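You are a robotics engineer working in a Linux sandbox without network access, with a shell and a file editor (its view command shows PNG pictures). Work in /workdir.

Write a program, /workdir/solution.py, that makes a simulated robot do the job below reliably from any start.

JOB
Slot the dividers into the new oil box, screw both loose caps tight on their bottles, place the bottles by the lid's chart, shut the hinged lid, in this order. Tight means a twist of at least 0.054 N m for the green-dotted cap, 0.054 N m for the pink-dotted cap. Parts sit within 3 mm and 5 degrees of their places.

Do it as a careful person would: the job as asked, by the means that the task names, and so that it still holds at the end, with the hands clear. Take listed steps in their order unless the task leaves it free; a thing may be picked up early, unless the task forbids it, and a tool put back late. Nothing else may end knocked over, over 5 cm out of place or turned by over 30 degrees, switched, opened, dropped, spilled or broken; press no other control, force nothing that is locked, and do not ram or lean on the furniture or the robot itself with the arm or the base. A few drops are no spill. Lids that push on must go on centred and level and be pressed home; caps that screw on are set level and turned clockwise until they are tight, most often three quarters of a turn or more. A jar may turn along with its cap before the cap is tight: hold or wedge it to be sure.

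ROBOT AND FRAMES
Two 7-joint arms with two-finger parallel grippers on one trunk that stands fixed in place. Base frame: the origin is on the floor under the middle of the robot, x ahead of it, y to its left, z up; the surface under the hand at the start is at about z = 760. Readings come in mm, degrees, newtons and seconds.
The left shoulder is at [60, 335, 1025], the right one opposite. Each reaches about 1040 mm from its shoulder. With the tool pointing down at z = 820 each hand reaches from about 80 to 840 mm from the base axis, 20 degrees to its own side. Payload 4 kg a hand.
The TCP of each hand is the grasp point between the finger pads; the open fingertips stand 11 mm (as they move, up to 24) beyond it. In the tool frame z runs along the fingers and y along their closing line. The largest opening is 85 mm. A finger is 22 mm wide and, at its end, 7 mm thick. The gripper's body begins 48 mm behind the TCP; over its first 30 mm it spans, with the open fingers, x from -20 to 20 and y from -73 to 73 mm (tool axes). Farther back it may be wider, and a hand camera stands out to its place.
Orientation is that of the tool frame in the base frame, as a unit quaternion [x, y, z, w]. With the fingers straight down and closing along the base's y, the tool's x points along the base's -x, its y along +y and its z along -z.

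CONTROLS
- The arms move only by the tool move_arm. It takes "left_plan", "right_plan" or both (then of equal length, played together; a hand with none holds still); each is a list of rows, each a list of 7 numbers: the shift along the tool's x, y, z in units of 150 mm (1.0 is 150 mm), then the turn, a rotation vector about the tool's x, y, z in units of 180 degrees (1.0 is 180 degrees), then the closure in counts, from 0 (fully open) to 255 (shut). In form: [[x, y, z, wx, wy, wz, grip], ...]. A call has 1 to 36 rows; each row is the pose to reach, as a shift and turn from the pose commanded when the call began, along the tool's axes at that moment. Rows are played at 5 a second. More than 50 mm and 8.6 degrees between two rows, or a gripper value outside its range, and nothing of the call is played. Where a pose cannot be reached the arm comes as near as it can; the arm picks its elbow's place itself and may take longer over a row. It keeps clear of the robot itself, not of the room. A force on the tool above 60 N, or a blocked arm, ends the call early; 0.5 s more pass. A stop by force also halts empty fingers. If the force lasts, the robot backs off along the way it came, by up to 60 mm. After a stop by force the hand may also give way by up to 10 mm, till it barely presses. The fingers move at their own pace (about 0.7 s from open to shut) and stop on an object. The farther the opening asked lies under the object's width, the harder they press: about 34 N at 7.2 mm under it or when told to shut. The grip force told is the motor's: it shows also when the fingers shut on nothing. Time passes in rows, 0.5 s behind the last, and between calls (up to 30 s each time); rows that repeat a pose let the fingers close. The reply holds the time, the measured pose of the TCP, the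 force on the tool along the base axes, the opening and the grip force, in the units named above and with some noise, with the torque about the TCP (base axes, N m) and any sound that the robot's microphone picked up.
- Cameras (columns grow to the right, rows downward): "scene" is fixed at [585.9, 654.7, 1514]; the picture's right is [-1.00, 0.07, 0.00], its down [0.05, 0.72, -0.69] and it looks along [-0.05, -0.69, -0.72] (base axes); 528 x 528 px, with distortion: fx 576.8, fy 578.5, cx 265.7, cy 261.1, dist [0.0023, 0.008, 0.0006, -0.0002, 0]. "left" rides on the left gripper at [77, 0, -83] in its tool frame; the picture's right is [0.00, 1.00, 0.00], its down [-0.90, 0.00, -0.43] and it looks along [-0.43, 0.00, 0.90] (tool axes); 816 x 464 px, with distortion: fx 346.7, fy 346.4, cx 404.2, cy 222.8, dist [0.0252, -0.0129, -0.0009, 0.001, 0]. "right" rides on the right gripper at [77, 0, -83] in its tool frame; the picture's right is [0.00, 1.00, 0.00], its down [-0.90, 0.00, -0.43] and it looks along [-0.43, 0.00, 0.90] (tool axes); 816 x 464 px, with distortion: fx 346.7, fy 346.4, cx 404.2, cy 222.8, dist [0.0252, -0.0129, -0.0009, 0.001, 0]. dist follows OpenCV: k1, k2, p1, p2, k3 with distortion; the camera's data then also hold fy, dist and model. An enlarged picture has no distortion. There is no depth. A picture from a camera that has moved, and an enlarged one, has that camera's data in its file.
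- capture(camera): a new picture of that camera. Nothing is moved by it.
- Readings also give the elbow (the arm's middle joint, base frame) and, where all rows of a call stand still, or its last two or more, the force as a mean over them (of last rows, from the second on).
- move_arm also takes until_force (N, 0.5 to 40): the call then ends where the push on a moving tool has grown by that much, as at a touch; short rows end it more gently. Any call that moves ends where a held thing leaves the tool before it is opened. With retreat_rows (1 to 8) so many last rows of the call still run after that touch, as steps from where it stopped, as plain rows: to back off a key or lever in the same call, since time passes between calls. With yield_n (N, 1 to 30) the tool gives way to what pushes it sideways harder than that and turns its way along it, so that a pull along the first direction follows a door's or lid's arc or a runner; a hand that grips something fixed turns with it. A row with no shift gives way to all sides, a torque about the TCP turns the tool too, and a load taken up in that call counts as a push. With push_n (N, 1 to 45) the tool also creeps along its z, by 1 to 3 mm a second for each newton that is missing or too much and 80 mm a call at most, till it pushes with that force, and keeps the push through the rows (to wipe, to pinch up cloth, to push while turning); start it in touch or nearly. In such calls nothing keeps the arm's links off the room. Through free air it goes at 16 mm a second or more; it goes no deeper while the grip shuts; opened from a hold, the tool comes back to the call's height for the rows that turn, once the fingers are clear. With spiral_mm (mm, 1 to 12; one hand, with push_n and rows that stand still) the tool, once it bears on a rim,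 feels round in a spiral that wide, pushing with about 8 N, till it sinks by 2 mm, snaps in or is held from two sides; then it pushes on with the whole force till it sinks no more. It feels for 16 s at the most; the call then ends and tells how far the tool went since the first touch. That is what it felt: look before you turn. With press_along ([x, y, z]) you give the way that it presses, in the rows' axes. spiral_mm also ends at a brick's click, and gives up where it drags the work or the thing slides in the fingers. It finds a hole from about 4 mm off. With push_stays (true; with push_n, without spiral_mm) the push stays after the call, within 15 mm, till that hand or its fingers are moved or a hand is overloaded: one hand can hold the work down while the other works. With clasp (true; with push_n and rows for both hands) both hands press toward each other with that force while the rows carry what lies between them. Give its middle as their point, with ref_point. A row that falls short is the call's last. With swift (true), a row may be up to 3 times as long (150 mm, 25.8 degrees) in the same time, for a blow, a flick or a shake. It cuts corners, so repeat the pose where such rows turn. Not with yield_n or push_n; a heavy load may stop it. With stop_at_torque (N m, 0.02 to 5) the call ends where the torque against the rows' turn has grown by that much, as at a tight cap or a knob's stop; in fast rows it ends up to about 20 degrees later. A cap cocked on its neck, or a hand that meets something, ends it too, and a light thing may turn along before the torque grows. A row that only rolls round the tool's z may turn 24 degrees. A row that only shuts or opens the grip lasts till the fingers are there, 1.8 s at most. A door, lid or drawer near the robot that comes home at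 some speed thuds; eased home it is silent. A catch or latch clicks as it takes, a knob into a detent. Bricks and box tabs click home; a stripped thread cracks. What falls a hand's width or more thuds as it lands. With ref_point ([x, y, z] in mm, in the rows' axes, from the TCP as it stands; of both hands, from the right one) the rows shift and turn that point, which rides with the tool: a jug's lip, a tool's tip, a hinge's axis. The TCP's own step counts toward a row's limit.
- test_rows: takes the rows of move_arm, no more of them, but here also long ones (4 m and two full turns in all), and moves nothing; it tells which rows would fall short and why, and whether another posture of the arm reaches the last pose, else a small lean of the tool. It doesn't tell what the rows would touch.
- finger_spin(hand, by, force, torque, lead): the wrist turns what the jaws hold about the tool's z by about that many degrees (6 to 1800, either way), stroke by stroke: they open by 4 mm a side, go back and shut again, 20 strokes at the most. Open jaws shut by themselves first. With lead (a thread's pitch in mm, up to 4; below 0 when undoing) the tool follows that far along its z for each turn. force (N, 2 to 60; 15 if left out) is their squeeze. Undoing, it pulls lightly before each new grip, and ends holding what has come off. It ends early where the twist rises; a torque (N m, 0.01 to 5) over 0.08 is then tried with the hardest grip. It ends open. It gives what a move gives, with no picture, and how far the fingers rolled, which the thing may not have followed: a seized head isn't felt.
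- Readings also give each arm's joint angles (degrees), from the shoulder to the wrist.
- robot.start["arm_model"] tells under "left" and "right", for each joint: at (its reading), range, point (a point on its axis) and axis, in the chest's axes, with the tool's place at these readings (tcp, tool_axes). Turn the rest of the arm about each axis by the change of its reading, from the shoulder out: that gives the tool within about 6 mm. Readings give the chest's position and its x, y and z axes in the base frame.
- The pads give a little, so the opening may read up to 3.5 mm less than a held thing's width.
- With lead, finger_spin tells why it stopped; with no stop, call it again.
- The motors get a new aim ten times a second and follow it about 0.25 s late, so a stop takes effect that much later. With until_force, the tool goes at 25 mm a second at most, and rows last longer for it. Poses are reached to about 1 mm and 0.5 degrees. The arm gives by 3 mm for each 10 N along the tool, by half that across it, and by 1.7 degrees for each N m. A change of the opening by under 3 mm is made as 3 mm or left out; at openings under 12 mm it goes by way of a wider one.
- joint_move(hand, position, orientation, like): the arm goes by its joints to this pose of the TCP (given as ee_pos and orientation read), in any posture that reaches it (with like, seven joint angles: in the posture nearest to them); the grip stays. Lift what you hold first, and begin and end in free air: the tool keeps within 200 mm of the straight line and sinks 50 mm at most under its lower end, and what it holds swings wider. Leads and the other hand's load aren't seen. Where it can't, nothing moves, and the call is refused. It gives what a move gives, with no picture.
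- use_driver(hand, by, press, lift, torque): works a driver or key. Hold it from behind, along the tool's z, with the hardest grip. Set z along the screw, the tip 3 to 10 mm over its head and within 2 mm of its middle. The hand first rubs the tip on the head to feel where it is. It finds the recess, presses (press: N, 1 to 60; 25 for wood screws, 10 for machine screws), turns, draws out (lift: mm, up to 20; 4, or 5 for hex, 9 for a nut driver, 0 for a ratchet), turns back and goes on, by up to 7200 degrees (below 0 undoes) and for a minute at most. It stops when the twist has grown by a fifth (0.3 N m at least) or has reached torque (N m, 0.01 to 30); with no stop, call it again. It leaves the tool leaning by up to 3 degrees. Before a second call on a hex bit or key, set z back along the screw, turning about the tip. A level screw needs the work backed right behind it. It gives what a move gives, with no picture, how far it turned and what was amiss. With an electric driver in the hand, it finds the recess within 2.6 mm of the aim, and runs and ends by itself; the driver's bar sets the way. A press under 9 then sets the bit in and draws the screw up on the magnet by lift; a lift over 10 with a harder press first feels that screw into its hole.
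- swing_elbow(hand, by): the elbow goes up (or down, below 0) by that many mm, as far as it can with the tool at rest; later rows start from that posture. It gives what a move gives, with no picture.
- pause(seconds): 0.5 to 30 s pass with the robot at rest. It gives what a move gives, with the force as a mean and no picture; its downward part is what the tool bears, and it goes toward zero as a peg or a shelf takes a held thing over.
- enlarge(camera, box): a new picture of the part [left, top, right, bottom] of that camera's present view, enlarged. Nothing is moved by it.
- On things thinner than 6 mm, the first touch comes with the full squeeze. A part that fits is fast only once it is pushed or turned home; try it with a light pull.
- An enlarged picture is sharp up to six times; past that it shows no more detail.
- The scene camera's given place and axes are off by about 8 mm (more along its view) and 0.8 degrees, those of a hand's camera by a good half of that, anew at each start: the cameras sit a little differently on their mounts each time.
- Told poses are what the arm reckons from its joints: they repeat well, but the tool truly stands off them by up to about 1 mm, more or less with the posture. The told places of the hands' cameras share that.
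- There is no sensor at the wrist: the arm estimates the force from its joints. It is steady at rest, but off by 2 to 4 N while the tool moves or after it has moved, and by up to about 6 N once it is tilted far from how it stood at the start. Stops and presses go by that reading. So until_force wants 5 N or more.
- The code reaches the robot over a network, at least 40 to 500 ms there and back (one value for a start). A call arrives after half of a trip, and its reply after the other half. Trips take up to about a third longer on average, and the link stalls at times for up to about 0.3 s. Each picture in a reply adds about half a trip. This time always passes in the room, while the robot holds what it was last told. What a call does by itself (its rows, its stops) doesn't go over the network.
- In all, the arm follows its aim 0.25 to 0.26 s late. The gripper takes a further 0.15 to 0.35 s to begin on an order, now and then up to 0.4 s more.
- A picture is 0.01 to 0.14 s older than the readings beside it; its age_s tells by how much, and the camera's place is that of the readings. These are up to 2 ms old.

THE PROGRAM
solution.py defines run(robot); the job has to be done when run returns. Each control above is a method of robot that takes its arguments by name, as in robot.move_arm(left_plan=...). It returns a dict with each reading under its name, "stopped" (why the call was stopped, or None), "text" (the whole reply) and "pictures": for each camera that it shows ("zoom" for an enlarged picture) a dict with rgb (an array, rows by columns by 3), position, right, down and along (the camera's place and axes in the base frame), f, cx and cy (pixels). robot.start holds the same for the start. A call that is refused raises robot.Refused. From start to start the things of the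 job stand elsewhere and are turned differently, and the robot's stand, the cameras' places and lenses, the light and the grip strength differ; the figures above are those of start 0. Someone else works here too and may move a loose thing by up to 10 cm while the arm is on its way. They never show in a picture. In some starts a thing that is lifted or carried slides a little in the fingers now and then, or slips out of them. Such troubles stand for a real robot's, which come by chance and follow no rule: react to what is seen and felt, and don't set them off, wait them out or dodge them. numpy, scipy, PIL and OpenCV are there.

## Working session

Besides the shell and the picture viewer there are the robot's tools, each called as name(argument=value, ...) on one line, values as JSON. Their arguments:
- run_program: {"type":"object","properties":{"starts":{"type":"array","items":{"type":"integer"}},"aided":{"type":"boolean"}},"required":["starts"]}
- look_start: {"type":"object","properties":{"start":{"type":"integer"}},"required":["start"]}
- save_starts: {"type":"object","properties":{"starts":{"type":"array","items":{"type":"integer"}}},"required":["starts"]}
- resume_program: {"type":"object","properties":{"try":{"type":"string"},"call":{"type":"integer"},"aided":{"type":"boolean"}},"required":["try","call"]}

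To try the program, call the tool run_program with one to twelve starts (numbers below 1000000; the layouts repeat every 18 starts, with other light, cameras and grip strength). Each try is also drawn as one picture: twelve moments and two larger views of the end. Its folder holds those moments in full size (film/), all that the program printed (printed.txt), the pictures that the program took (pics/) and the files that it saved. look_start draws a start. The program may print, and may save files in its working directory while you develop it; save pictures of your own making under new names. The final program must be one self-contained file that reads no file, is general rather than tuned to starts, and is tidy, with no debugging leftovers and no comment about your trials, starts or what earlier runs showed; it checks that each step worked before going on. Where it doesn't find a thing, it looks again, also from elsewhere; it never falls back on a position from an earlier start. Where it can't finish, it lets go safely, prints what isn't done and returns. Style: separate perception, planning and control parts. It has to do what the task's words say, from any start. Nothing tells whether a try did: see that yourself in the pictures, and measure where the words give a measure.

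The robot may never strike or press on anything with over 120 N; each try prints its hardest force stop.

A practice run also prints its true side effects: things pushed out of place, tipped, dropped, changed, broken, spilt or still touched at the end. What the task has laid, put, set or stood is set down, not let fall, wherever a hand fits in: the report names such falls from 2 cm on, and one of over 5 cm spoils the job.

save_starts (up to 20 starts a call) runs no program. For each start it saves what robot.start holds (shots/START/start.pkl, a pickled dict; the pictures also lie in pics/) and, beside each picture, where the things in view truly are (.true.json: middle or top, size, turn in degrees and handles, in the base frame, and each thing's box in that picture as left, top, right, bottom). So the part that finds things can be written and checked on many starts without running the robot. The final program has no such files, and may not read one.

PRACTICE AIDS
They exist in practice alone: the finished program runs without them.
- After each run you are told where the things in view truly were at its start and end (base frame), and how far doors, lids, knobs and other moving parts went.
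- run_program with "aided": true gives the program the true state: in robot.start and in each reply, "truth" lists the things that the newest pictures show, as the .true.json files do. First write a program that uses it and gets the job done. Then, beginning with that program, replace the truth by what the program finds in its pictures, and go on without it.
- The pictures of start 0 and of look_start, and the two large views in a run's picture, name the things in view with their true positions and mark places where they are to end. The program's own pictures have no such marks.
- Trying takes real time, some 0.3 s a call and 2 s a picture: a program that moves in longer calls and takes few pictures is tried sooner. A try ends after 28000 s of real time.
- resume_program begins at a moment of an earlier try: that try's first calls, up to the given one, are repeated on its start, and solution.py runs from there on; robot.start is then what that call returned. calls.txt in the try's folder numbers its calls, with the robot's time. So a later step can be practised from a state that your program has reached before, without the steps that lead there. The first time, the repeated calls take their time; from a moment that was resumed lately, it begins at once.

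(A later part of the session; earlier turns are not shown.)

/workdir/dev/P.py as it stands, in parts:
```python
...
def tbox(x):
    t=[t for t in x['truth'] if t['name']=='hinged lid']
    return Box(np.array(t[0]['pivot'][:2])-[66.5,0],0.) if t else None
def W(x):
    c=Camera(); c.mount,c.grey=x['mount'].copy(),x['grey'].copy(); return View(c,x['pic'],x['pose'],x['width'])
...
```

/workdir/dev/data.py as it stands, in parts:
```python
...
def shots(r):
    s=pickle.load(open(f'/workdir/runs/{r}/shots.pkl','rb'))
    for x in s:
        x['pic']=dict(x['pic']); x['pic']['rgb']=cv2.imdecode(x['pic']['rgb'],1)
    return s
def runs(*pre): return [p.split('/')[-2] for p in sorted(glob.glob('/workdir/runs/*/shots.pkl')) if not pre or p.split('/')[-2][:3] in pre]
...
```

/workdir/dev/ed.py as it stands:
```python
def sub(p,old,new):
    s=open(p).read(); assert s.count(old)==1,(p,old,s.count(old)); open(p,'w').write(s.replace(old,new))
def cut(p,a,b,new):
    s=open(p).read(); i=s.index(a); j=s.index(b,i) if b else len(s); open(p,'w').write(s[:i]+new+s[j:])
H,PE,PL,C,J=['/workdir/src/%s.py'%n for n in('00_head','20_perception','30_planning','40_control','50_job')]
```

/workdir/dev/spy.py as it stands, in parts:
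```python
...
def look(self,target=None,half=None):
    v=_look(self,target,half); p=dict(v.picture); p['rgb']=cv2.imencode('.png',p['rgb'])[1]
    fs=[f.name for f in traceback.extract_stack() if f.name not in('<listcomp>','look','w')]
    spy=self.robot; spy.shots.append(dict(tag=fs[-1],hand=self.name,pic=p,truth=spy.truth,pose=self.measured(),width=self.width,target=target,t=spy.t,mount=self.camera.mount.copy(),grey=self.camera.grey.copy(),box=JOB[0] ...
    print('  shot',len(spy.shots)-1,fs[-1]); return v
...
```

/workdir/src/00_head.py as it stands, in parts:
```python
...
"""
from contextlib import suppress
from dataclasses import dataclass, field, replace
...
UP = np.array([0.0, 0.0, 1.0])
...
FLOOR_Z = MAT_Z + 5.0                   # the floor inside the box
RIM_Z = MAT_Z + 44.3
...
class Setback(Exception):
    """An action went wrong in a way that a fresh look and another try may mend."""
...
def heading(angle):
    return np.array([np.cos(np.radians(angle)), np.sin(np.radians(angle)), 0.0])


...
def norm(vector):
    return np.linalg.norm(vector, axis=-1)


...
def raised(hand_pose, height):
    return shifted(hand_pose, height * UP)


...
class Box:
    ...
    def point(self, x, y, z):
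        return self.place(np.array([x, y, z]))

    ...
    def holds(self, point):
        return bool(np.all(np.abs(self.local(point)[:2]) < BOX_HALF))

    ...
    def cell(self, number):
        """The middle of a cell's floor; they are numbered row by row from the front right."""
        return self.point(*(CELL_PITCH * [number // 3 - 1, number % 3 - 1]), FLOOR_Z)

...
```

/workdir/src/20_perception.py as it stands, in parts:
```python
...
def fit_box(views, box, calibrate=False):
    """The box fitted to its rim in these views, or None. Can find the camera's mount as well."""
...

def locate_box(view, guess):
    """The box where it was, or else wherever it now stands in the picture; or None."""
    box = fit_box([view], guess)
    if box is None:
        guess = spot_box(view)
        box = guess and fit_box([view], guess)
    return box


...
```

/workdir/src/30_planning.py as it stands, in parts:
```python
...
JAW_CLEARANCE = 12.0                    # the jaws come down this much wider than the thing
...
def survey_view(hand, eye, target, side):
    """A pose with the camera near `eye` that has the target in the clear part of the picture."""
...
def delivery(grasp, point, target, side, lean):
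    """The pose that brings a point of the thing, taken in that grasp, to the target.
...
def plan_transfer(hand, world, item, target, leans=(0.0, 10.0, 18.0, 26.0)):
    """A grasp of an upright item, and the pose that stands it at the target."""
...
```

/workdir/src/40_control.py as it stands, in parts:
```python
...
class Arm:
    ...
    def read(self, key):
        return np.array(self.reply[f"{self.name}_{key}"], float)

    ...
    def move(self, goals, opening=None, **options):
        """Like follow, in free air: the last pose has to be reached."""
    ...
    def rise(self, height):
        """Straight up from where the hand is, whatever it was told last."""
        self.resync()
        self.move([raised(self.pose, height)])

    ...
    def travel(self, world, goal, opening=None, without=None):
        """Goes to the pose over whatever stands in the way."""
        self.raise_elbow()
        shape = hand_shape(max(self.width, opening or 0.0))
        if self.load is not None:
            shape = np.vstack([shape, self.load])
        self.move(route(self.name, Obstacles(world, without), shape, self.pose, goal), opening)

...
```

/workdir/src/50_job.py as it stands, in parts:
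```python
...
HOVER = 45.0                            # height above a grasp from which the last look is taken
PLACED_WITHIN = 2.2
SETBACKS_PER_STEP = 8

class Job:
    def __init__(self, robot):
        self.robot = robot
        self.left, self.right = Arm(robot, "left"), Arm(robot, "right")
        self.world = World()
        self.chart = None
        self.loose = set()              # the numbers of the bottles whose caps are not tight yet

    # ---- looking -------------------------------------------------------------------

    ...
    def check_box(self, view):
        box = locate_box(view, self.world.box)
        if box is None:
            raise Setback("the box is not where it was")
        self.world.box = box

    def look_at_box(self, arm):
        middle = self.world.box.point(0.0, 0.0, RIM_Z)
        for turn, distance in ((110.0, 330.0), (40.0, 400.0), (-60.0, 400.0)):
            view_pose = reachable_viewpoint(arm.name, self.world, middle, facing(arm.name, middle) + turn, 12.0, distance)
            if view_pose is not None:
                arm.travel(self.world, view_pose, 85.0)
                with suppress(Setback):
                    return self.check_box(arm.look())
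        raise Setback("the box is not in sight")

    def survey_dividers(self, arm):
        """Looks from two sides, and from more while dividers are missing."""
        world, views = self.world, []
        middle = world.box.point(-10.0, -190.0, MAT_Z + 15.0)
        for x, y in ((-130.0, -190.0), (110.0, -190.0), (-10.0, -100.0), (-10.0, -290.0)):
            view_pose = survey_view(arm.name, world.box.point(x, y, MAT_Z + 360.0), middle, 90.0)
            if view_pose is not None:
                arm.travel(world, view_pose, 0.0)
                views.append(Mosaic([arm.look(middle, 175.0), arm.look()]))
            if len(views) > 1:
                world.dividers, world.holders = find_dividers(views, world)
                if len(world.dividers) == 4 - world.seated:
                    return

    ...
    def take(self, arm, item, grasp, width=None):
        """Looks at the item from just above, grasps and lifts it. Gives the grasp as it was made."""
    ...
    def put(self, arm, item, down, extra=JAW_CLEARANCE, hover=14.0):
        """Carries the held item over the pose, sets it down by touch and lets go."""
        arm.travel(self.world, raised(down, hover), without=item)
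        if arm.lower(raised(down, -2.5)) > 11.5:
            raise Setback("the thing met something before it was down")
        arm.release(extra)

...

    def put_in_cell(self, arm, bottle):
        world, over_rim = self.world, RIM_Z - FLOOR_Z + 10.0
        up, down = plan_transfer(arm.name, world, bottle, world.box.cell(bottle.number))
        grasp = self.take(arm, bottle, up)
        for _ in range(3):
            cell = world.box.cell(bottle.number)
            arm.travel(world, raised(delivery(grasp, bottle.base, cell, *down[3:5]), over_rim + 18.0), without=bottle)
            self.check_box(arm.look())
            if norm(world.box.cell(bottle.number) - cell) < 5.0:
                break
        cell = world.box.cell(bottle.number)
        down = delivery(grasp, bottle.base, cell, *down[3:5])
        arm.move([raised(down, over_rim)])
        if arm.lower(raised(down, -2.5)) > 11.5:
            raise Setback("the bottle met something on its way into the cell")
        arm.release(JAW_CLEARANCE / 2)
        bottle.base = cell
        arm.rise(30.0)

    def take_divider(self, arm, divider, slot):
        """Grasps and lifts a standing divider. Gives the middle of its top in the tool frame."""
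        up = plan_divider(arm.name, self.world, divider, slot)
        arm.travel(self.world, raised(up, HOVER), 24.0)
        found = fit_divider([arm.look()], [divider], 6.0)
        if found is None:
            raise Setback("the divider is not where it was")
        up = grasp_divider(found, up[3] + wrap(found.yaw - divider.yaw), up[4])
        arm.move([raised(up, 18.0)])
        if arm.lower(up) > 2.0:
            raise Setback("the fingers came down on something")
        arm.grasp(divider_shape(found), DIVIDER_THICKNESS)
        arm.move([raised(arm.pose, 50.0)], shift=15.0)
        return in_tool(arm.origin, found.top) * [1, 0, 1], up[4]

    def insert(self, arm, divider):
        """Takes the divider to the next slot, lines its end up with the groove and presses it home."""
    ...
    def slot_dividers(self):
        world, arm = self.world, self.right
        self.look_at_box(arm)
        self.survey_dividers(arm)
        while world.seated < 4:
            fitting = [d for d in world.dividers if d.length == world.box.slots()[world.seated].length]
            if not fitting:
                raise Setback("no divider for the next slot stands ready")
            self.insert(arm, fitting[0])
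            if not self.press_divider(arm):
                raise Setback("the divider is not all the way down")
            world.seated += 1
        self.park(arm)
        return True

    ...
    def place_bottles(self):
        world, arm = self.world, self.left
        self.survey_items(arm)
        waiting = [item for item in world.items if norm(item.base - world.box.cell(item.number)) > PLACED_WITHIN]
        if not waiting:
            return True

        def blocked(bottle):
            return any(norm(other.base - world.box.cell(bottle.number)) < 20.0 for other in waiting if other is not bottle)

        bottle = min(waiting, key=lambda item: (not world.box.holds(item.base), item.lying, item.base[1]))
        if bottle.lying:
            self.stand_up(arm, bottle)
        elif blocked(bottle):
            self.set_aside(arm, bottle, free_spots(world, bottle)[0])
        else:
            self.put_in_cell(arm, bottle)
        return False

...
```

```bash
cd /workdir; sed -n 160,300p src/20_perception.py; cat dev/spy.py; cat dev/ed.py; cat lg.sh; ls dev runs
```

```text
class Edges:
    """Points on the edges of a shape, with the edges' directions and the way out of the shape."""
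    points: np.ndarray
    along: np.ndarray
    outward: np.ndarray

    def __add__(self, other):
        return Edges(*(np.vstack(pair) for pair in zip(vars(self).values(), vars(other).values())))

    def only(self, chosen):
        return Edges(*(part[chosen] for part in vars(self).values()))


def straight_edge(start, end, outward, step):
    points = np.linspace(start, end, max(2, int(norm(end - start) / step)))
    return Edges(points, np.tile(unit(end - start), (len(points), 1)), np.tile(outward, (len(points), 1)))


def round_edge(middle, first, second, radius, angles):
    outward = np.cos(angles)[:, None] * first + np.sin(angles)[:, None] * second
    return Edges(middle + radius * outward, np.cross(np.cross(first, second), outward), outward)


def across_sight(edges, eye):
    """For each edge point, the way out of the shape as it is seen from there."""
    across = unit(np.cross(edges.along, edges.points - eye))
    return across * np.where(np.sum(across * edges.outward, axis=1) < 0, -1.0, 1.0)[:, None]


def best_match(views, shapes, outline, features, reach, step):
    """Of the shapes, each shifted by up to `reach`, the one whose outline stands out the most.

    Gives that shape, its shift, and the fall of a feature that three quarters of the outline show.
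    """
    shifts, best = lattice((-reach, -reach, 0.0), (reach, reach, 0.0), step), (-np.inf,)
    gaps = np.array([-1.0, 1.0])[:, None, None, None, None] * np.array([0.5, 0.8 + 0.5 * step])[:, None, None, None]
    for shape in shapes:
        falls = []
        for view in views:
            edges = outline(shape, view.position)
            inside, outside = view.colours(edges.points + shifts[:, None] + gaps * across_sight(edges, view.position))
            falls.append(np.max([feature(inside) - feature(outside) for feature in features], axis=0))
        falls = np.concatenate(falls, axis=2)
        seen = np.isfinite(falls).all(axis=0)
        scores = np.nansum(np.clip(falls, -0.3, 0.8), axis=(0, 2)) / np.maximum(seen.sum(axis=1), 0.5 * seen.shape[1])
        k = scores.argmax()
        if scores[k] > best[0]:
            clear = np.percentile(falls[:, k, seen[k]].max(axis=0), 25) if seen[k].mean() > 0.4 else 0.0
            best = (scores[k], shape, shifts[k], clear)
    return best[1:]


def trace(view, edges, feature, reach):
    """Where near each edge point the feature falls most steeply on the way out.

    Gives how far out that is, the size of the fall, and the normal of the plane of sight there.
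    """
    rays, across = edges.points - view.position, across_sight(edges, view.position)
    pixel = np.median(norm(rays)) / view.picture["f"]
    blur = max(0.9 * pixel, 0.25)
    offsets = np.arange(-reach - 3 * blur, reach + 3.5 * blur, blur / 2)
    line = edges.points[:, None] + offsets[:, None] * across[:, None]
    profiles = np.mean([feature(view.colours(line + aside * edges.along[:, None])) for aside in (-0.6, 0.0, 0.6)], axis=0)
    falls = np.nan_to_num(-5.0 * gaussian_filter1d(profiles, 2.0, axis=1, order=1, truncate=3.0))[:, 5:-5]
    peak = 1 + np.argmax(falls[:, 1:-1], axis=1)
    before, fall, after = (falls[np.arange(len(peak)), peak + k] for k in (-1, 0, 1))
    found = offsets[5 + peak] + blur / 2 * np.clip((after - before) / np.maximum(4 * fall - 2 * (before + after), 1e-6), -1, 1)
    fall = np.where((fall >= before) & (fall >= after), fall, 0.0)
    return found, fall, unit(np.cross(edges.along, rays + found[:, None] * across))


def settle(misses, guess, slack, scale):
    """The numbers, within about `slack` of the guess, that make the misses least, outliers aside."""
    def costs(change):
        miss = misses(guess + change * slack) / scale
        return np.r_[np.sign(miss) * np.sqrt(np.log1p(miss ** 2)), change]
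    return guess + least_squares(costs, np.zeros(len(guess)), max_nfev=12).x * slack


# ---- the box, the mat and the chart ----------------------------------------------------

def spot_box(view):
    """The rough place of the open box: a wooden rim with none outside it on three sides."""
    sheet = Sheet((250.0, -450.0), (900.0, 450.0), 2.0)
    wood = woodiness(view.colours(sheet.at(RIM_Z)))
    best = (0.55, None)
    for yaw in np.arange(-60.0, 61.0, 4.0):
        local = sheet.offsets(110.0) @ rotation(yaw * UP)[:2, :2]
        beyond = np.abs(local) - BOX_HALF
        out = beyond.max(axis=-1)
        sides = [(beyond[..., 0] == out) & (local[..., 0] < 0)] + [
            (beyond[..., 1] == out) & (s * local[..., 1] > 0) for s in (1, -1)]
        score = np.nan_to_num(np.min([mean_over(wood, side & (-WALL < out) & (out < 0))
                                      - mean_over(wood, side & (0 < out) & (out < WALL)) for side in sides], axis=0))
        if score.max() > best[0]:
            best = (score.max(), Box(sheet.xy.reshape(-1, 2)[score.argmax()], yaw))
    return best[1]


def grey_of_mat(view, box):
    """The mat's colour in front of the box and to its right, as the camera gives it."""
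    points = np.vstack([lattice((-120, -60, MAT_Z), (-85, 60, MAT_Z), 5.0), lattice((-60, -130, MAT_Z), (60, -95, MAT_Z), 5.0)])
    return np.nanmedian(view.colours(box.place(points)), axis=0) * view.camera.grey


def rim_edges(inner):
    """The outer or the inner edges of the rim in the box's frame, the hinge and the grooves left out."""
    half, edges = BOX_HALF - WALL * inner, []
    for axis, end in ((0, -1), (1, 1), (1, -1), (0, 1))[:3 + inner]:
        normal, along = np.eye(3)[axis] * end, np.eye(3)[1 - axis]
        middle, span = normal * half[axis] + RIM_Z * UP, along * (half[1 - axis] - 3.0)
        edge = straight_edge(middle - span, middle + span, normal * (-1 if inner else 1), 3.5)
        edges.append(edge.only(np.abs(np.abs(edge.points @ along) - CELL_PITCH[1 - axis] / 2) > 6.0 * inner))
    return sum(edges[1:], edges[0])


def fit_box(views, box, calibrate=False):
    """The box fitted to its rim in these views, or None. Can find the camera's mount as well."""
    camera = views[0].camera
    numbers = np.r_[box.centre, box.yaw, camera.mount]
    slack = np.r_[30.0, 30.0, 10.0, np.repeat([3.0, 0.4], 3)][:9 if calibrate else 3]
    for reach in (11.0, 5.0, 2.0, 1.2):
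        sightings = []
        for view, inner in product(views, (False, True)[:1 + (reach < 3.0)]):
            rim = rim_edges(inner)
            edges = Edges(box.place(rim.points), rim.along @ box.axes.T, rim.outward @ box.axes.T)
            _, fall, normals = trace(view, edges, whiteness if inner else warmth, reach)
            good = fall > (0.08 if inner else 0.25)
            sightings.append((view, rim.only(good), normals[good] @ view.turn))

        def misses(trial):
            camera.mount = np.r_[trial, numbers[len(trial):]][3:]
            there = Box(trial[:2], trial[2])
            return np.concatenate([np.sum((there.place(rim.points) - view.position) * (normals @ view.turn.T), axis=1)
                                   for view, rim, normals in sightings])

        numbers[:len(slack)] = settle(misses, numbers[:len(slack)], slack, reach / 3.0)
        box = Box(numbers[:2].copy(), numbers[2])
    close = np.abs(misses(numbers)) < 0.8
    support = np.abs(np.vstack([rim.outward for _, rim, _ in sightings])[close, :2]).sum(axis=0)
    return box if np.all(support > 15 * len(views)) else None


import pickle, sys, time, traceback
class Spy:
    def __init__(s,robot):
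        s.r=robot; s.start=robot.start; s.Refused=robot.Refused; s.truth=robot.start.get('truth'); s.prev=None; s.shots=[]; s.t=0; s.n=0
    def __getattr__(s,name):
        f=getattr(s.r,name)
        def call(**kw):
            s.n+=1; r=f(**kw)
            if r.get('truth'): s.truth=r['truth']
            h='left' if 'left_plan' in kw or kw.get('hand')=='left' else 'right'
            extra=[l for l in r['text'].split('\n') if not l.startswith(('left','right','time_s','chest'))]
            opts={k:v for k,v in kw.items() if 'plan' not in k}
            if name=='pause': s.t=r['time_s']; return r
            if name=='test_rows': print('  test',h,r['text'][:200])
            elif h+'_ee_pos' in r:
                s.t=r['time_s']
                e=Rotation.from_quat(r[h+'_orientation']).as_euler('ZYX',degrees=True)
                print(' ',h[0],s.n,name[:4],len(kw.get(h+'_plan',[])),opts or '',r[h+'_ee_pos'],'%.0f %.0f %.0f'%(e[0],-e[1],wrap(e[2]-180)),'F',r[h+'_force'],'w',r[h+'_gripper_width'],round(r[h+'_finger_force']),'J',np.round(r[h+'_joint angles']).astype(int).tolist(),'t',r['time_s'],extra or '')
            if s.truth and h+'_ee_pos' in r and name!='test_rows':
                wd=r[h+'_gripper_width']; Rm=Rotation.from_quat(r[h+'_orientation']).as_matrix(); pp=np.array(r[h+'_ee_pos'])
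                if 1<wd<27 and r[h+'_finger_force']>10:
                    c=[t for t in s.truth if 'yaw' in t and (('divider' in t['name'])==(wd<5))]
                    t=min(c,key=lambda t:norm(np.array(t['centre'])-pp-Rm[:,2]*(27 if wd<5 else 30))) if c else None
                    if t: print('      H'+'ELD',h[0],t['name'],((np.array(t['centre'])-pp)@Rm).round(1).tolist(),'tilt',t['tilt'])
            if s.truth:
                now={}
                for t in s.truth:
                    k=t['name']
                    while k in now: k+='+'
                    now[k]=(t['centre'],t.get('yaw',t.get('now')),t.get('tilt'))
                if s.prev:
                        p=s.prev.get(k)
                        if p is None or norm(np.array(v[0])-p[0])>1.5 or abs(wrap(v[1]-p[1]))>3 or abs((v[2] or 0)-(p[2] or 0))>1.5:
                            print('      TRUE',k,*v); s.prev[k]=v
                else: s.prev=now
            return r
        return call
def _fmt(x):
    if isinstance(x,Item): return '%s#%s%s%s'%(x.kind,x.number,x.base.round(1).tolist(),'' if x.upright else ' ax%.0f'%azimuth(x.axis) if x.lying else ' INV')
    if isinstance(x,Divider): return 'div%.0f%s@%.1f'%(x.length,x.top.round(1).tolist(),x.yaw)
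    if isinstance(x,Box): return 'box%s@%.2f'%(x.centre.round(1).tolist(),x.yaw)
    if isinstance(x,Mat): return 'mat%s%s@%.1f'%(x.centre.round(1).tolist(),x.half.round(1).tolist(),x.yaw)
    if isinstance(x,Arm): return x.name
    if isinstance(x,(list,tuple)): return '['+' '.join(map(_fmt,x))+']'
    if isinstance(x,(float,np.ndarray)): return str(np.round(np.asarray(x,float),2).tolist())
    return '' if isinstance(x,(View,Mosaic,World)) else str(x)
_look=Arm.look
def look(self,target=None,half=None):
    v=_look(self,target,half); p=dict(v.picture); p['rgb']=cv2.imencode('.png',p['rgb'])[1]
    fs=[f.name for f in traceback.extract_stack() if f.name not in('<listcomp>','look','w')]
    spy=self.robot; spy.shots.append(dict(tag=fs[-1],hand=self.name,pic=p,truth=spy.truth,pose=self.measured(),width=self.width,target=target,t=spy.t,mount=self.camera.mount.copy(),grey=self.camera.grey.copy(),box=JOB[0].world.box and (JOB[0].world.box.centre,JOB[0].world.box.yaw),mat=JOB[0].world.mat and vars(JOB[0].world.mat)))
    print('  shot',len(spy.shots)-1,fs[-1]); return v
Arm.look=look
def _trace_method(cls,name,before=True,after=None):
    f=getattr(cls,name)
    def w(self,*a,**k):
        if before: print('==',name,*map(_fmt,a))
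        r=f(self,*a,**k)
        if after: print('=>',name,after(self,a,r))
        return r
    setattr(cls,name,w)
for _n in ('insert','screw_on','tighten','stand_up','lay_elsewhere','set_aside','put_in_cell','swing_lid','let_go','turn_over'):
    if hasattr(Job,_n): _trace_method(Job,_n)
_trace_method(Job,'calibrate',False,lambda s,a,r:_fmt([a[0],len(r),a[0].camera.mount,a[0].camera.grey,s.world.box]))
_trace_method(Job,'look_closely',False,lambda s,a,r:_fmt(a[1]))
_trace_method(Arm,'feel_height',False,lambda s,a,r:_fmt(r))
def _trace_fn(name,show=lambda a,r:_fmt(r)):
    f=globals()[name]
    def w(*a,**k):
        t=time.process_time(); r=f(*a,**k); print('=>',name,show(a,r),'%.1fs'%(time.process_time()-t)); return r
    globals()[name]=w
for _n in ('locate_box','find_mat','read_chart','find_dividers','fit_divider','end_offset'): _trace_fn(_n)
_trace_fn('find_items',lambda a,r:len(r))
_trace_fn('name_items',lambda a,r:_fmt(sorted(a[0],key=lambda i:(i.kind,i.number or 0))))
JOB=[]
_init=Job.__init__
def _new(self,robot): _init(self,robot); JOB.append(self)
Job.__init__=_new
_run=run
def run(robot):
    spy=Spy(robot); t=time.process_time()
    try: (globals().get('experiment') or _run)(spy)
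    except Exception: traceback.print_exc(file=sys.stdout)
    pickle.dump(spy.shots,open('shots.pkl','wb'))
    print(' '*3100); print('END t',spy.t,'cpu %.0f'%(time.process_time()-t))
def sub(p,old,new):
    s=open(p).read(); assert s.count(old)==1,(p,old,s.count(old)); open(p,'w').write(s.replace(old,new))
def cut(p,a,b,new):
    s=open(p).read(); i=s.index(a); j=s.index(b,i) if b else len(s); open(p,'w').write(s[:i]+new+s[j:])
H,PE,PL,C,J=['/workdir/src/%s.py'%n for n in('00_head','20_perception','30_planning','40_control','50_job')]
#!/bin/bash
# lg.sh run from-pattern nlines
awk -v p="$2" -v n="${4:-1}" '$0~p{c++} c>=n' runs/$1/printed.txt | head -${3:-30} | sed -e 's/; the commanded pose.*//' -e 's/stopped in //' -e 's/the force on the tool changed by as much as was asked/TOUCH/' -e "s/{'until_force': \([0-9]*\).0}/u\1/" | cut -c1-${W:-200}
dev:
P.py
aided.py
base0.py
base1.py
ctl.py
data.py
ed.py
exp.py
exp_look.py
meas.py
meas2.py
mock.py
mont.py
spy.py
t_ba.py
t_box.py
t_cal.py
t_e.py
t_e2.py
t_e3.py
t_e4.py
t_e5.py
t_e6.py
t_e7.py
t_e8.py
t_g.py
t_h.py
t_h2.py
t_items.py
t_items2.py
t_lay.py
t_prof.py
t_ring.py
t_sc.py
t_v.py

runs:
002_start0
003_start0
004_start0
005_start0
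006_start0
007_start0
008_start0
009_start0
010_start0
011_start0
012_start0
012_start5
012_start9
013_start0
014_start0
014_start22
014_start39
014_start53
014_start68
014_start9
015_start0
015_start100
015_start113
015_start9
016_start198
016_start199
016_start203
017_start198
017_start199
017_start203
017_start206
017_start207
017_start213
018_start0
018_start206
019_start0
019_start206
```

```bash
cd /workdir; cat dev/data.py dev/P.py dev/t_h2.py; grep -n "Setback\|^== [^l]\|== lay\|Done\|Not done\|Trace" runs/019_start0/printed.txt | cut -c1-150; cat build.sh
```

```text
import pickle,cv2,numpy as np,glob,os
def shots(r):
    s=pickle.load(open(f'/workdir/runs/{r}/shots.pkl','rb'))
    for x in s:
        x['pic']=dict(x['pic']); x['pic']['rgb']=cv2.imdecode(x['pic']['rgb'],1)
    return s
def runs(*pre): return [p.split('/')[-2] for p in sorted(glob.glob('/workdir/runs/*/shots.pkl')) if not pre or p.split('/')[-2][:3] in pre]
def sheet(ims,cols,w,out='/workdir/tmp/a.png'):
    h=int(w*ims[0].shape[0]/ims[0].shape[1]); ims=[cv2.resize(np.ascontiguousarray(i).astype(np.uint8),(w,h),interpolation=cv2.INTER_AREA) for i in ims]
    while len(ims)%cols: ims.append(np.zeros_like(ims[0]))
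    cv2.imwrite(out,np.vstack([np.hstack(ims[k:k+cols]) for k in range(0,len(ims),cols)])[:,:,::-1])
import sys; sys.path.insert(0,'/workdir/dev')
from data import *
import time,warnings
for f in ('00_head','20_perception','30_planning'): exec(compile(open(f'/workdir/src/{f}.py').read(),f,'exec'))
np.set_printoptions(precision=2,suppress=True,linewidth=200)
def V(cam,x): return View(cam[x['hand']],x['pic'],x['pose'],x['width'])
def tbox(x):
    t=[t for t in x['truth'] if t['name']=='hinged lid']
    return Box(np.array(t[0]['pivot'][:2])-[66.5,0],0.) if t else None
def W(x):
    c=Camera(); c.mount,c.grey=x['mount'].copy(),x['grey'].copy(); return View(c,x['pic'],x['pose'],x['width'])
def world_of(x): return World(Box(*x['box']),Mat(**x['mat']))
def mosaics(s,i,n=2): return [Mosaic([W(s[i+3*k+1]),W(s[i+3*k+2]),W(s[i+3*k])]) for k in range(n)]
from t_cal import *
import P; P.DBG=[]
rng=np.random.default_rng(0)
for r in ('019_start0','019_start206'):
    s=shots(r); xs=[x for x in s if x['tag']=='put_in_cell'][:4]+[x for x in s if x['tag']=='insert' and x['target'] is None][::2]
    for x in xs:
        v=W(x); b=Box(*x['box']); f=fit_box([v],b); sup=P.DBG[-1]; fa=[]
        for _ in range(40):
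            d=heading(rng.choice([0,90,180,270,rng.uniform(0,360)]))[:2]*rng.uniform(8,100); g=fit_box([v],Box(b.centre+d,b.yaw+rng.normal()*2))
            if g is not None and f is not None and norm(g.centre-f.centre)>2: fa.append((P.DBG[-1].min(),(g.centre-f.centre).round()))
        print(x['tag'][:3],x['pose'].round(),sup,f and (f.centre.round(1),round(f.yaw,2)),len(fa),sorted(fa,key=lambda a:-a[0])[:2])
39:Done: finding the box and reading its chart
54:== insert right div122[659.9, -215.0, 801.0]@90.0
90:== insert right div122[609.9, -215.0, 801.0]@90.0
128:== insert right div113[560.1, -215.0, 801.0]@90.0
167:== insert right div113[510.2, -215.0, 801.0]@90.0
204:Done: slotting the dividers
217:== screw_on left cap#3[494.0, 184.4, 769.0] open#3[538.9, 160.2, 769.0]
276:== tighten bottle#3[543.9, 160.0, 769.0]
330:== stand_up left cap#None[440.5, 130.8, 770.5] ax174
331:== lay_elsewhere left cap#None[440.5, 130.8, 770.5] ax174
367:== stand_up left cap#None[474.6, 195.5, 779.5] ax92
403:== screw_on left cap#7[473.6, 204.1, 769.0] open#7[539.3, 106.1, 769.0]
407:Setback: the thing is not where it was
424:== screw_on left cap#7[515.4, 235.3, 769.0] open#7[539.1, 106.1, 769.0]
485:== tighten bottle#7[541.0, 105.3, 769.0]
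538:Done: screwing the caps tight
551:== put_in_cell left bottle#2[599.0, 102.0, 769.0]
587:== put_in_cell left bottle#7[540.9, 104.6, 769.0]
627:== put_in_cell left bottle#6[658.8, 106.0, 769.0]
643:Setback: the box is not where it was
670:== put_in_cell left bottle#6[658.9, 105.8, 769.0]
686:Setback: the box is not where it was
713:== put_in_cell left bottle#6[658.1, 105.8, 769.0]
729:Setback: the box is not where it was
756:== put_in_cell left bottle#6[658.9, 105.6, 769.0]
772:Setback: the box is not where it was
799:== put_in_cell left bottle#6[659.1, 105.4, 769.0]
816:Setback: the box is not where it was
843:== put_in_cell left bottle#6[659.2, 105.0, 769.0]
859:Setback: the box is not where it was
886:== put_in_cell left bottle#6[658.7, 104.0, 769.0]
902:Setback: the box is not where it was
929:== put_in_cell left bottle#6[658.2, 103.4, 769.0]
945:Setback: the box is not where it was
962:Not done: placing the bottles
963:Not done: shutting the lid
#!/bin/bash
# ./build.sh        final program;  ./build.sh spy [exp]   with logging
cd /workdir
cat src/00_head.py src/20_perception.py src/30_planning.py src/40_control.py src/50_job.py > solution.py
for f in "$@"; do cat dev/$f.py >> solution.py; done
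python -m py_compile solution.py && wc -l solution.py
```

```bash
cd /workdir; W=170 ./lg.sh 019_start0 "== put_in_cell" 70 1
```

```text
== put_in_cell left bottle#2[599.0, 102.0, 769.0]
  l 413 move 11  [598.9, 102.3, 882.1] -0 -0 -0 F [-0.3, -0.9, -2.0] w 32.9 0 J [30, 46, 15, 69, -12, 67, -15] t 712.8 
  shot 94 look_closely
=> look_closely bottle#2[599.5, 100.7, 769.0]
  l 416 move 1  [599.7, 100.3, 859.3] -0 -0 -0 F [-1.4, -1.7, -2.8] w 32.9 0 J [30, 47, 15, 71, -12, 64, -14] t 715.3 
  l 417 move 5 u6 [599.4, 101.0, 836.6] -0 -0 -0 F [0.1, -1.7, -1.5] w 32.9 0 J [30, 49, 15, 72, -12, 61, -14] t 717.0 
  l 418 move 1  [599.4, 101.1, 836.5] -0 -0 -0 F [0.1, -1.7, -1.3] w 20.5 34 J [30, 49, 14, 72, -12, 61, -14] t 718.6 
      HELD l pepper oil bottle [0.7, 0.1, 37.5] tilt 0
  l 419 move 4  [599.5, 100.4, 886.6] -0 -0 -0 F [-1.1, -1.0, -2.8] w 20.5 34 J [31, 46, 17, 69, -13, 68, -14] t 720.1 
      HELD l pepper oil bottle [0.6, 0.4, 37.6] tilt 0
      TRUE pepper oil bottle [600.0, 100.0, 849.0] -93.0 0
  l 420 move 5  [549.2, 18.2, 908.1] -30 0 0 F [-0.7, -2.7, -2.9] w 20.5 34 J [37, 43, 9, 69, -7, 69, 2] t 721.9 
      HELD l pepper oil bottle [0.7, -0.2, 37.1] tilt 0
      TRUE pepper oil bottle [550.0, 18.0, 871.0] -123.0 0
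  shot 95 put_in_cell
=> locate_box box[589.5, -19.6]@0.22 0.0s
  l 423 move 1  [550.0, 16.8, 891.1] -30 0 -0 F [-0.4, -1.0, -1.6] w 20.5 34 J [37, 44, 9, 70, -7, 66, 2] t 724.5 
      HELD l pepper oil bottle [1.2, 0.1, 38.1] tilt 0
      TRUE pepper oil bottle [551.0, 16.0, 853.0] -123.0 0
  l 424 move 11 u6 [549.5, 17.2, 841.7] -30 0 0 F [-0.4, -0.4, -0.9] w 20.5 33 J [37, 47, 8, 73, -7, 60, 2] t 727.7 ["row 11 (left hand): TOUCH
      HELD l pepper oil bottle [0.5, -0.1, 37.7] tilt 0
      TRUE pepper oil bottle [550.0, 17.0, 804.0] -123.0 0
  l 425 move 1  [549.5, 17.3, 841.6] -30 0 -0 F [-0.7, -0.3, -1.3] w 26.9 0 J [37, 47, 8, 73, -7, 60, 2] t 729.0 
  l 426 move 1  [549.5, 17.8, 871.0] -30 0 0 F [-0.1, -2.3, -2.3] w 26.9 0 J [37, 45, 8, 72, -7, 64, 2] t 730.0 
  l 427 move 13  [502.7, 21.3, 1142.8] -0 13 9 F [-0.6, -1.0, -3.1] w 0.0 27 J [52, 29, 18, 52, 6, 94, -36] t 733.4 
  shot 96 survey_items
=> locate_box box[589.7, -18.7]@0.02 0.0s
  shot 97 survey_items
  shot 98 survey_items
  l 434 move 7  [533.6, 254.2, 1145.9] -0 7 -8 F [-1.7, -1.8, -1.6] w 0.0 28 J [18, 17, 21, 70, -15, 88, 2] t 740.6 
  shot 99 survey_items
=> locate_box box[589.8, -18.0]@0.05 0.0s
  shot 100 survey_items
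  shot 101 survey_items
=> find_items 9 0.2s
=> name_items [bottle#0[659.1, 159.9, 769.0] bottle#1[540.1, 270.2, 772.5] ax84 bottle#2[549.3, 18.0, 774.0] bottle#3[544.1, 159.4, 769.0] bottle#4[603.4, 267.6, 772.5] a
== put_in_cell left bottle#7[540.9, 104.6, 769.0]
  l 441 move 11  [536.1, 107.7, 884.4] -30 18 -0 F [-0.4, -1.6, -1.7] w 32.9 0 J [30, 29, 8, 105, -12, 30, 17] t 749.8 
  shot 102 look_closely
=> look_closely bottle#7[540.9, 103.4, 769.0]
  l 444 move 1  [536.4, 106.8, 861.5] -30 18 -0 F [0.0, -1.5, -0.4] w 32.9 0 J [29, 31, 7, 106, -13, 26, 18] t 752.3 
  l 445 move 5 u6 [535.7, 105.7, 839.1] -30 18 -0 F [-1.6, -0.8, -0.7] w 32.9 0 J [28, 33, 6, 107, -14, 22, 18] t 754.1 
  l 446 move 1  [535.7, 105.9, 838.9] -30 18 -0 F [-1.7, -0.3, -0.8] w 19.6 34 J [28, 33, 6, 107, -14, 22, 19] t 755.4 
      HELD l green-dotted cap [-0.0, -0.2, 19.8] tilt 1
  l 447 move 4  [535.9, 105.9, 889.3] -30 18 -0 F [-0.4, 0.0, -2.7] w 19.6 34 J [29, 28, 8, 104, -12, 31, 16] t 756.9 
      HELD l green-dotted cap [0.5, 0.8, 19.4] tilt 1
      TRUE lime oil bottle [542.0, 103.0, 848.0] -157.0 1
      TRUE green-dotted cap [541.0, 102.0, 871.0] 113.0 1
  l 448 move 5  [623.9, -16.1, 910.5] -15 18 0 F [-0.1, -1.9, -2.4] w 19.6 34 J [45, 43, 20, 73, -11, 49, -11] t 758.7 
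      HELD l green-dotted cap [0.3, 0.3, 19.6] tilt 1
      TRUE lime oil bottle [630.0, -18.0, 869.0] -141.0 1
      TRUE green-dotted cap [630.0, -18.0, 892.0] 128.0 1
  shot 103 put_in_cell
=> locate_box box[590.0, -20.3]@0.39 0.0s
  l 451 move 1  [623.2, -18.8, 894.3] -15 18 -0 F [-0.4, -2.0, -0.3] w 19.6 34 J [45, 44, 19, 74, -11, 46, -11] t 761.2 
      HELD l green-dotted cap [1.0, 0.3, 19.6] tilt 1
      TRUE lime oil bottle [630.0, -20.0, 853.0] -141.0 1
      TRUE green-dotted cap [630.0, -21.0, 876.0] 128.0 1
  l 452 move 11 u6 [623.8, -18.5, 843.9] -15 18 -0 F [-1.1, -0.3, 1.6] w 19.6 34 J [44, 48, 18, 77, -12, 40, -11] t 764.2 
      HELD l green-dotted cap [0.4, 0.8, 20.0] tilt 1
      TRUE lime oil bottle [630.0, -20.0, 802.0] -141.0 1
      TRUE green-dotted cap [630.0, -21.0, 825.0] 128.0 1
  l 453 move 1  [623.3, -18.5, 841.7] -15 18 -0 F [-1.7, -1.0, -0.6] w 25.5 0 J [44, 48, 18, 77, -12, 40, -11] t 765.5 
  l 454 move 1  [623.3, -18.9, 872.0] -15 18 -0 F [0.7, -1.1, -2.1] w 25.5 0 J [44, 46, 18, 75, -11, 44, -11] t 766.6 
  l 455 move 11  [503.1, 21.8, 1142.2] -0 13 8 F [0.1, -0.9, -2.0] w 0.0 27 J [57, 30, 29, 53, 0, 94, -33] t 769.5 
  shot 104 survey_items
=> locate_box box[589.7, -18.6]@0.09 0.0s
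  shot 105 survey_items
  shot 106 survey_items
  l 462 move 7  [532.3, 254.7, 1146.3] -0 7 -8 F [-1.3, -1.6, -1.5] w 0.0 27 J [23, 17, 29, 70, -17, 88, 4] t 776.8 
```

```bash
cd /workdir/dev; cat > t_sup.py <<'E'
import sys
from P import *
src=open('/workdir/src/20_perception.py').read()
i=src.index('def fit_box'); j=src.index('def locate_box')
exec(src[i:j].replace("    return box if np.all","    DBG.append(support/len(views))\n    return box if np.all"))
DBG=[]
from collections import defaultdict
res=defaultdict(list)
for r in runs(*sys.argv[1:]):
    s=shots(r)
    for x in s:
        if x['target'] is None and x['tag'] in('insert','survey_items','look_at_box','put_in_cell') and x['box'] and x['truth']:
            t=tbox(x)
            if t is None: continue
            f=fit_box([W(x)],Box(*x['box'])); res[x['tag']].append((DBG[-1].min(),*( (f.centre-t.centre) if f else (np.nan,np.nan))))
for k,v in res.items():
    v=np.array(v); print(k,len(v),'support',np.sort(v[:,0])[:8].round(),np.median(v[:,0]),'err mean',np.nanmean(v[:,1:],0),'sd',np.nanstd(v[:,1:],0))
E
python t_sup.py 017 018 019
```

```text
look_at_box 15 support [62. 63. 63. 65. 66. 66. 68. 69.] 69.0 err mean [-1.11 -0.74] sd [0.53 1.15]
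survey_items 134 support [15. 31. 50. 54. 56. 60. 62. 63.] 76.0 err mean [-0.36  2.23] sd [0.68 1.05]
insert 49 support [43. 44. 46. 47. 48. 49. 50. 52.] 54.0 err mean [-0.02 -1.78] sd [0.5 1.5]
put_in_cell 19 support [ 9.  9. 10. 11. 11. 11. 11. 14.] 15.0 err mean [-0.5  -0.04] sd [0.28 0.26]
```

```bash
cd /workdir/dev; cat > /tmp/e1.py <<'E'
import sys; sys.path.insert(0,'/workdir/dev')
from ed import *
sub(PE,"support > 15 * len(views)","support > 33 * len(views)")
cut(J,"    def look_at_box(self, arm):","    def survey_dividers",'''    def look_at_box(self, arm, side):
        """Finds the box anew from above, past whatever the hand holds."""
        middle = self.world.box.point(0.0, 0.0, RIM_Z)
        for turn, height in ((0.0, 270.0), (0.0, 420.0), (70.0, 420.0), (-70.0, 420.0)):
            view_pose = survey_view(arm.name, middle + height * UP + 60.0 * heading(side + turn), middle, side + turn)
            if view_pose is not None:
                arm.travel(self.world, view_pose)
                with suppress(Setback):
                    return self.check_box(arm.look())
        raise Setback("the box is not in sight")

''')
cut(J,"    def put_in_cell(","    def take_divider",'''    def put_in_cell(self, arm, bottle):
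        world, over_rim = self.world, RIM_Z - FLOOR_Z + 10.0
        up, down = plan_transfer(arm.name, world, bottle, world.box.cell(bottle.number))
        grasp = self.take(arm, bottle, up)
        world.items.remove(bottle)
        self.look_at_box(arm, down[3])
        self.put(arm, bottle, delivery(grasp, bottle.base, world.box.cell(bottle.number), *down[3:5]), JAW_CLEARANCE / 2, over_rim)
        self.placings[bottle.number] += 1
        arm.rise(30.0)

''')
sub(J,"        self.look_at_box(arm)\n","        self.look_at_box(arm, 90.0)\n")
sub(J,"""not tight yet
""","""not tight yet
        self.placings = Counter()       # how often each bottle has been set in its cell
""")
sub(H,"from contextlib","from collections import Counter\nfrom contextlib")
sub(J,"""        waiting = [item for item in world.items if norm(item.base - world.box.cell(item.number)) > PLACED_WITHIN]
""","""        waiting = [item for item in world.items if item.kind != "cap" and norm(item.base - world.box.cell(item.number))
                   > (PLACED_WELL if self.placings[item.number] < 3 else PLACED_WITHIN)]
""")
sub(J,"PLACED_WITHIN = 2.2\n","PLACED_WELL, PLACED_WITHIN = 2.0, 3.0   # how near to its place a bottle should be, and has to be\n")
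sub(J,"""        arm.travel(self.world, raised(down, hover), without=item)
""","""        arm.travel(self.world, raised(down, hover + 12.0), without=item)
        arm.move([raised(down, hover)])
""")
E
python /tmp/e1.py; cd ..; ./build.sh spy
```

```text
1918 solution.py
```

run_program(starts=[0,206], aided=true)

```text
start 0: the program ran to its end; ended at 1582 s after 914 calls; force stops 0; side effects: none; picture: runs/020_start0/film.png
truly, at the start (base frame, mm): long divider middle [660.0, -215.0, 785.0], turned -90.0 degrees; short divider middle [560.0, -215.0, 785.0], turned -90.0 degrees; long divider middle [610.0, -215.0, 785.0], turned -90.0 degrees; short divider middle [510.0, -215.0, 785.0], turned -90.0 degrees; patchouli oil bottle middle [600.0, 163.0, 799.0], turned -115.0 degrees; lime oil bottle middle [540.0, 105.0, 797.0], turned -78.0 degrees; clove oil bottle middle [660.0, 105.0, 799.0], turned -91.0 degrees; jasmine oil bottle middle [660.0, 221.0, 799.0], turned -104.0 degrees; chamomile oil bottle middle [608.0, 297.0, 773.0], turned -6.0 degrees; rose oil bottle middle [540.0, 159.0, 797.0], turned -80.0 degrees; pepper oil bottle middle [600.0, 101.0, 799.0], turned -93.0 degrees; mandarin oil bottle middle [544.0, 299.0, 772.0], turned 173.0 degrees; juniper oil bottle middle [660.0, 159.0, 799.0], turned -69.0 degrees; green-dotted cap middle [432.0, 130.0, 770.0], turned -97.0 degrees; pink-dotted cap middle [495.0, 183.0, 778.0], turned -113.0 degrees; hinged lid middle [703.0, -20.0, 868.0], turned to 108.0 degrees (shut 0.0, open 108.0)
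truly, at the end (base frame, mm): long divider middle [591.0, -2.0, 790.0], turned 0.0 degrees; short divider middle [611.0, -20.0, 790.0], turned -90.0 degrees; long divider middle [591.0, -39.0, 790.0], turned 0.0 degrees; short divider middle [571.0, -20.0, 790.0], turned -90.0 degrees; patchouli oil bottle middle [630.0, 17.0, 804.0], turned -40.0 degrees; lime oil bottle middle [630.0, -20.0, 802.0], turned 179.0 degrees; clove oil bottle middle [630.0, -57.0, 804.0], turned -106.0 degrees; jasmine oil bottle middle [590.0, 16.0, 804.0], turned -134.0 degrees; chamomile oil bottle middle [591.0, -19.0, 804.0], turned -73.0 degrees; rose oil bottle middle [590.0, -57.0, 802.0], turned 57.0 degrees; pepper oil bottle middle [550.0, 18.0, 804.0], turned -123.0 degrees; mandarin oil bottle middle [550.0, -21.0, 804.0], turned -154.0 degrees; juniper oil bottle middle [551.0, -57.0, 804.0], turned -99.0 degrees; green-dotted cap middle [630.0, -20.0, 825.0], turned 47.0 degrees; pink-dotted cap middle [590.0, -57.0, 825.0], turned -7.0 degrees; hinged lid middle [591.0, -20.0, 840.0], turned to -0.0 degrees (shut 0.0, open 108.0)
truly, parts that move: hinged lid turns from 0 (shut) to 108 (open) degrees: 108 at the start, -0 to 108 on the way, -0 at the end
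                                                                                                                                                                                                                                                                                                                                                                                                                                                                                                                                                                                                                                                                                                                                                                                                                                                                                                                                                                                                                                                                                                                                                                                                                                                                                                                                                                                                                                                                                                                                                                                                                                                                                                                                                                                                                                                                                                                                                                                                                                                                                                                                                                                                                                                                                                                                                                                                                                                                                                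                                                                               
END t 1582.0 cpu 62

start 206: the program ran to its end; ended at 1214 s after 783 calls; force stops 0; side effects: none; picture: runs/020_start206/film.png
truly, at the start (base frame, mm): long divider middle [660.0, -165.0, 785.0], turned -90.0 degrees; short divider middle [560.0, -165.0, 785.0], turned -90.0 degrees; long divider middle [610.0, -165.0, 785.0], turned -90.0 degrees; short divider middle [510.0, -165.0, 785.0], turned -90.0 degrees; patchouli oil bottle middle [600.0, 213.0, 799.0], turned -115.0 degrees; lime oil bottle middle [507.0, 133.0, 797.0], turned -120.0 degrees; clove oil bottle middle [660.0, 155.0, 799.0], turned -91.0 degrees; jasmine oil bottle middle [660.0, 271.0, 799.0], turned -104.0 degrees; chamomile oil bottle middle [600.0, 267.0, 799.0], turned -67.0 degrees; rose oil bottle middle [526.0, 198.0, 797.0], turned 158.0 degrees; pepper oil bottle middle [616.0, 160.0, 799.0], turned -99.0 degrees; mandarin oil bottle middle [540.0, 271.0, 799.0], turned -106.0 degrees; juniper oil bottle middle [685.0, 221.0, 799.0], turned -139.0 degrees; green-dotted cap middle [491.0, 73.0, 778.0], turned -90.0 degrees; pink-dotted cap middle [432.0, 198.0, 770.0], turned -96.0 degrees; hinged lid middle [703.0, 30.0, 868.0], turned to 108.0 degrees (shut 0.0, open 108.0)
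truly, at the end (base frame, mm): long divider middle [589.0, 48.0, 790.0], turned 0.0 degrees; short divider middle [609.0, 29.0, 790.0], turned -90.0 degrees; long divider middle [589.0, 11.0, 790.0], turned 0.0 degrees; short divider middle [569.0, 30.0, 790.0], turned -90.0 degrees; patchouli oil bottle middle [629.0, 67.0, 804.0], turned -40.0 degrees; lime oil bottle middle [629.0, 30.0, 802.0], turned 168.0 degrees; clove oil bottle middle [630.0, -8.0, 804.0], turned -136.0 degrees; jasmine oil bottle middle [589.0, 66.0, 804.0], turned -149.0 degrees; chamomile oil bottle middle [589.0, 29.0, 804.0], turned -112.0 degrees; rose oil bottle middle [589.0, -8.0, 802.0], turned 40.0 degrees; pepper oil bottle middle [550.0, 66.0, 804.0], turned -114.0 degrees; mandarin oil bottle middle [551.0, 29.0, 804.0], turned -136.0 degrees; juniper oil bottle middle [550.0, -7.0, 804.0], turned -155.0 degrees; green-dotted cap middle [629.0, 30.0, 825.0], turned 165.0 degrees; pink-dotted cap middle [589.0, -8.0, 825.0], turned 48.0 degrees; hinged lid middle [589.0, 30.0, 840.0], turned to -0.0 degrees (shut 0.0, open 108.0)
truly, parts that move: hinged lid turns from 0 (shut) to 108 (open) degrees: 108 at the start, -0 to 108 on the way, -0 at the end
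                                                                                                                                                                                                                                                                                                                                                                                                                                                                                                                                                                                                                                                                                                                                                                                                                                                                                                                                                                                                                                                                                                                                                                                                                                                                                                                                                                                                                                                                                                                                                                                                                                                                                                                                                                                                                                                                                                                                                                                                                                                                                                                                                                                                                                                                                                                                                                                                                                                                                                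                                                                               
END t 1214.0 cpu 43
```

View /workdir/runs/020_start0/film.png

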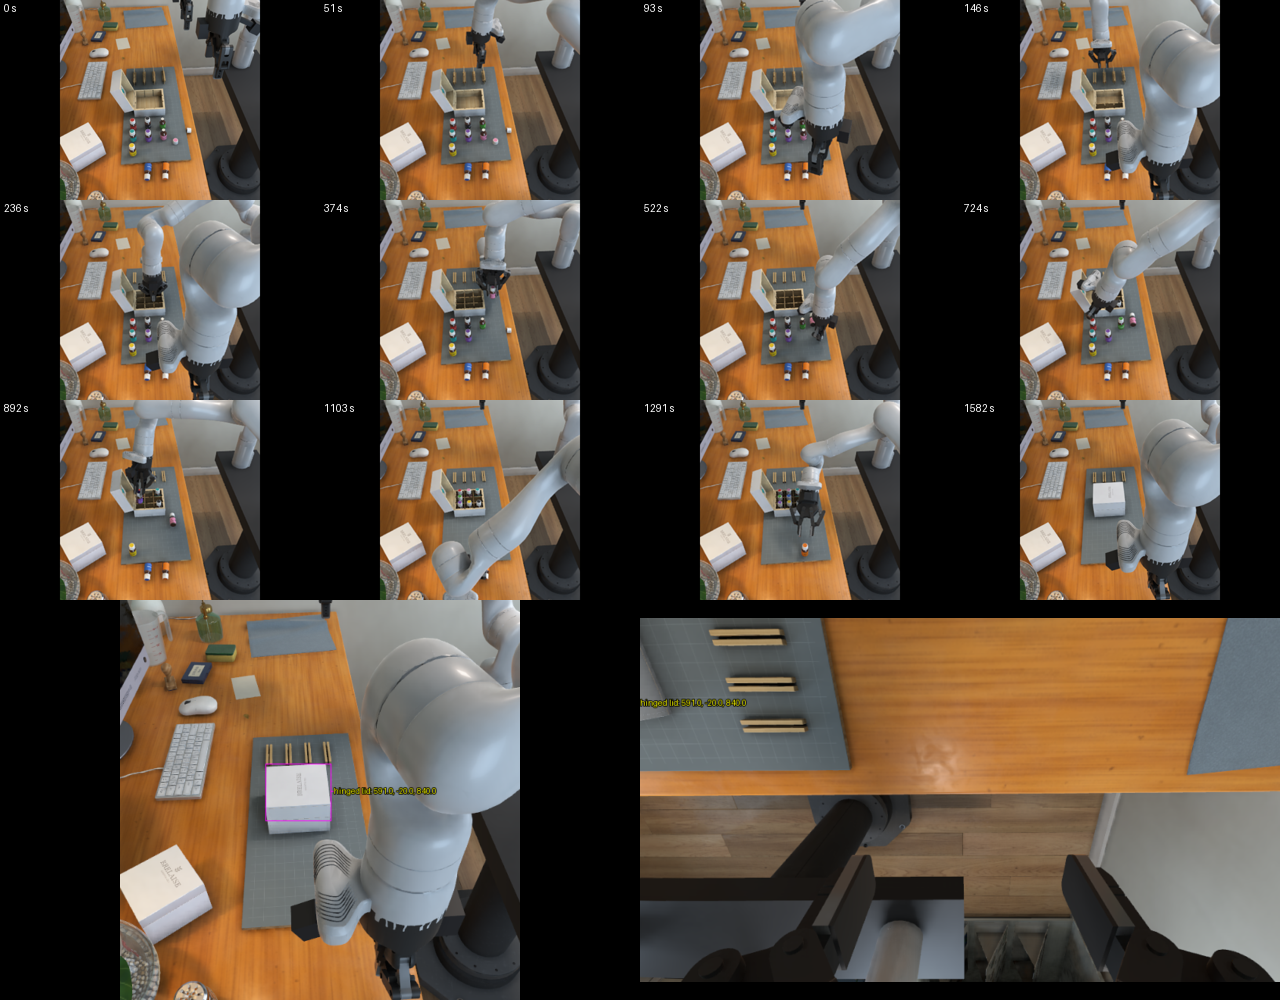

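```bash
cd /workdir; cat > sm.sh <<'E'
#!/bin/bash
# sm.sh RUNPREFIX : compact story of each try
for d in runs/$1*/; do echo "## $d $(tail -1 $d/printed.txt)"; grep -n "Setback\|^== [^l]\|== lay\|Not done\|Trace\|Error" $d/printed.txt | sed -e 's/\[.*//' -e 's/== //' -e 's/ left//; s/ right//' -e 's/put_in_cell bottle/P/; s/insert div/D/; s/stand_up/up/; s/; the commanded.*//' | awk -F: '{n=$1; $1=""; if ($0~/Setback|Not done|Trace|Error/) printf "\n   !%s%s\n", n, substr($0,1,150); else printf "%s", $0} END{print ""}'; done
E
chmod +x sm.sh; ./sm.sh 020
```

```text
## runs/020_start0/ END t 1582.0 cpu 62
 D122 D122 D113 D113 screw_on cap#3 tighten bottle#3
   !307 Setback  the thing slipped out of the fingers
 up cap#None lay_elsewhere cap#None up cap#None screw_on cap#7 tighten bottle#7 P#2 P#6 P#7
   !621 Setback  the thing slipped out of the fingers
 P#7 P#0 P#8 P#5 up bottle#3 lay_elsewhere bottle#3 up bottle#3 P#3 up bottle#4 P#4
   !980 Setback  the thing slipped out of the fingers
 up bottle#4 P#4 up bottle#1 P#1 swing_lid
   !1166 Setback  the lid is not down on the rim
 swing_lid
   !1178 Setback  the lid met something
 swing_lid
   !1189 Setback  the lid met something
 swing_lid
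   !1201 Setback  the lid met something
 swing_lid
   !1212 Setback  the lid met something
 swing_lid
   !1224 Setback  the lid met something
 swing_lid
   !1237 Setback  the lid met something
 swing_lid
   !1250 Setback  the lid met something

   !1257 Not done  shutting the lid

## runs/020_start206/ END t 1214.0 cpu 43
 D122 D122 D113 D113 up cap#None lay_elsewhere cap#None up cap#None screw_on cap#3 tighten bottle#3 screw_on cap#7 tighten bottle#7 P#7 P#7 P#6 P#2 P#3 P#3 P#8 P#0 P#4 P#1 P#5 swing_lid
   !1005 Setback  the lid is not down on the rim
 swing_lid
   !1018 Setback  the lid met something
 swing_lid
   !1030 Setback  the lid met something
 swing_lid
   !1041 Setback  the lid met something
 swing_lid
   !1054 Setback  the lid met something
 swing_lid
   !1065 Setback  the lid met something
 swing_lid
   !1077 Setback  the lid met something
 swing_lid
   !1088 Setback  the lid met something

   !1096 Not done  shutting the lid
```

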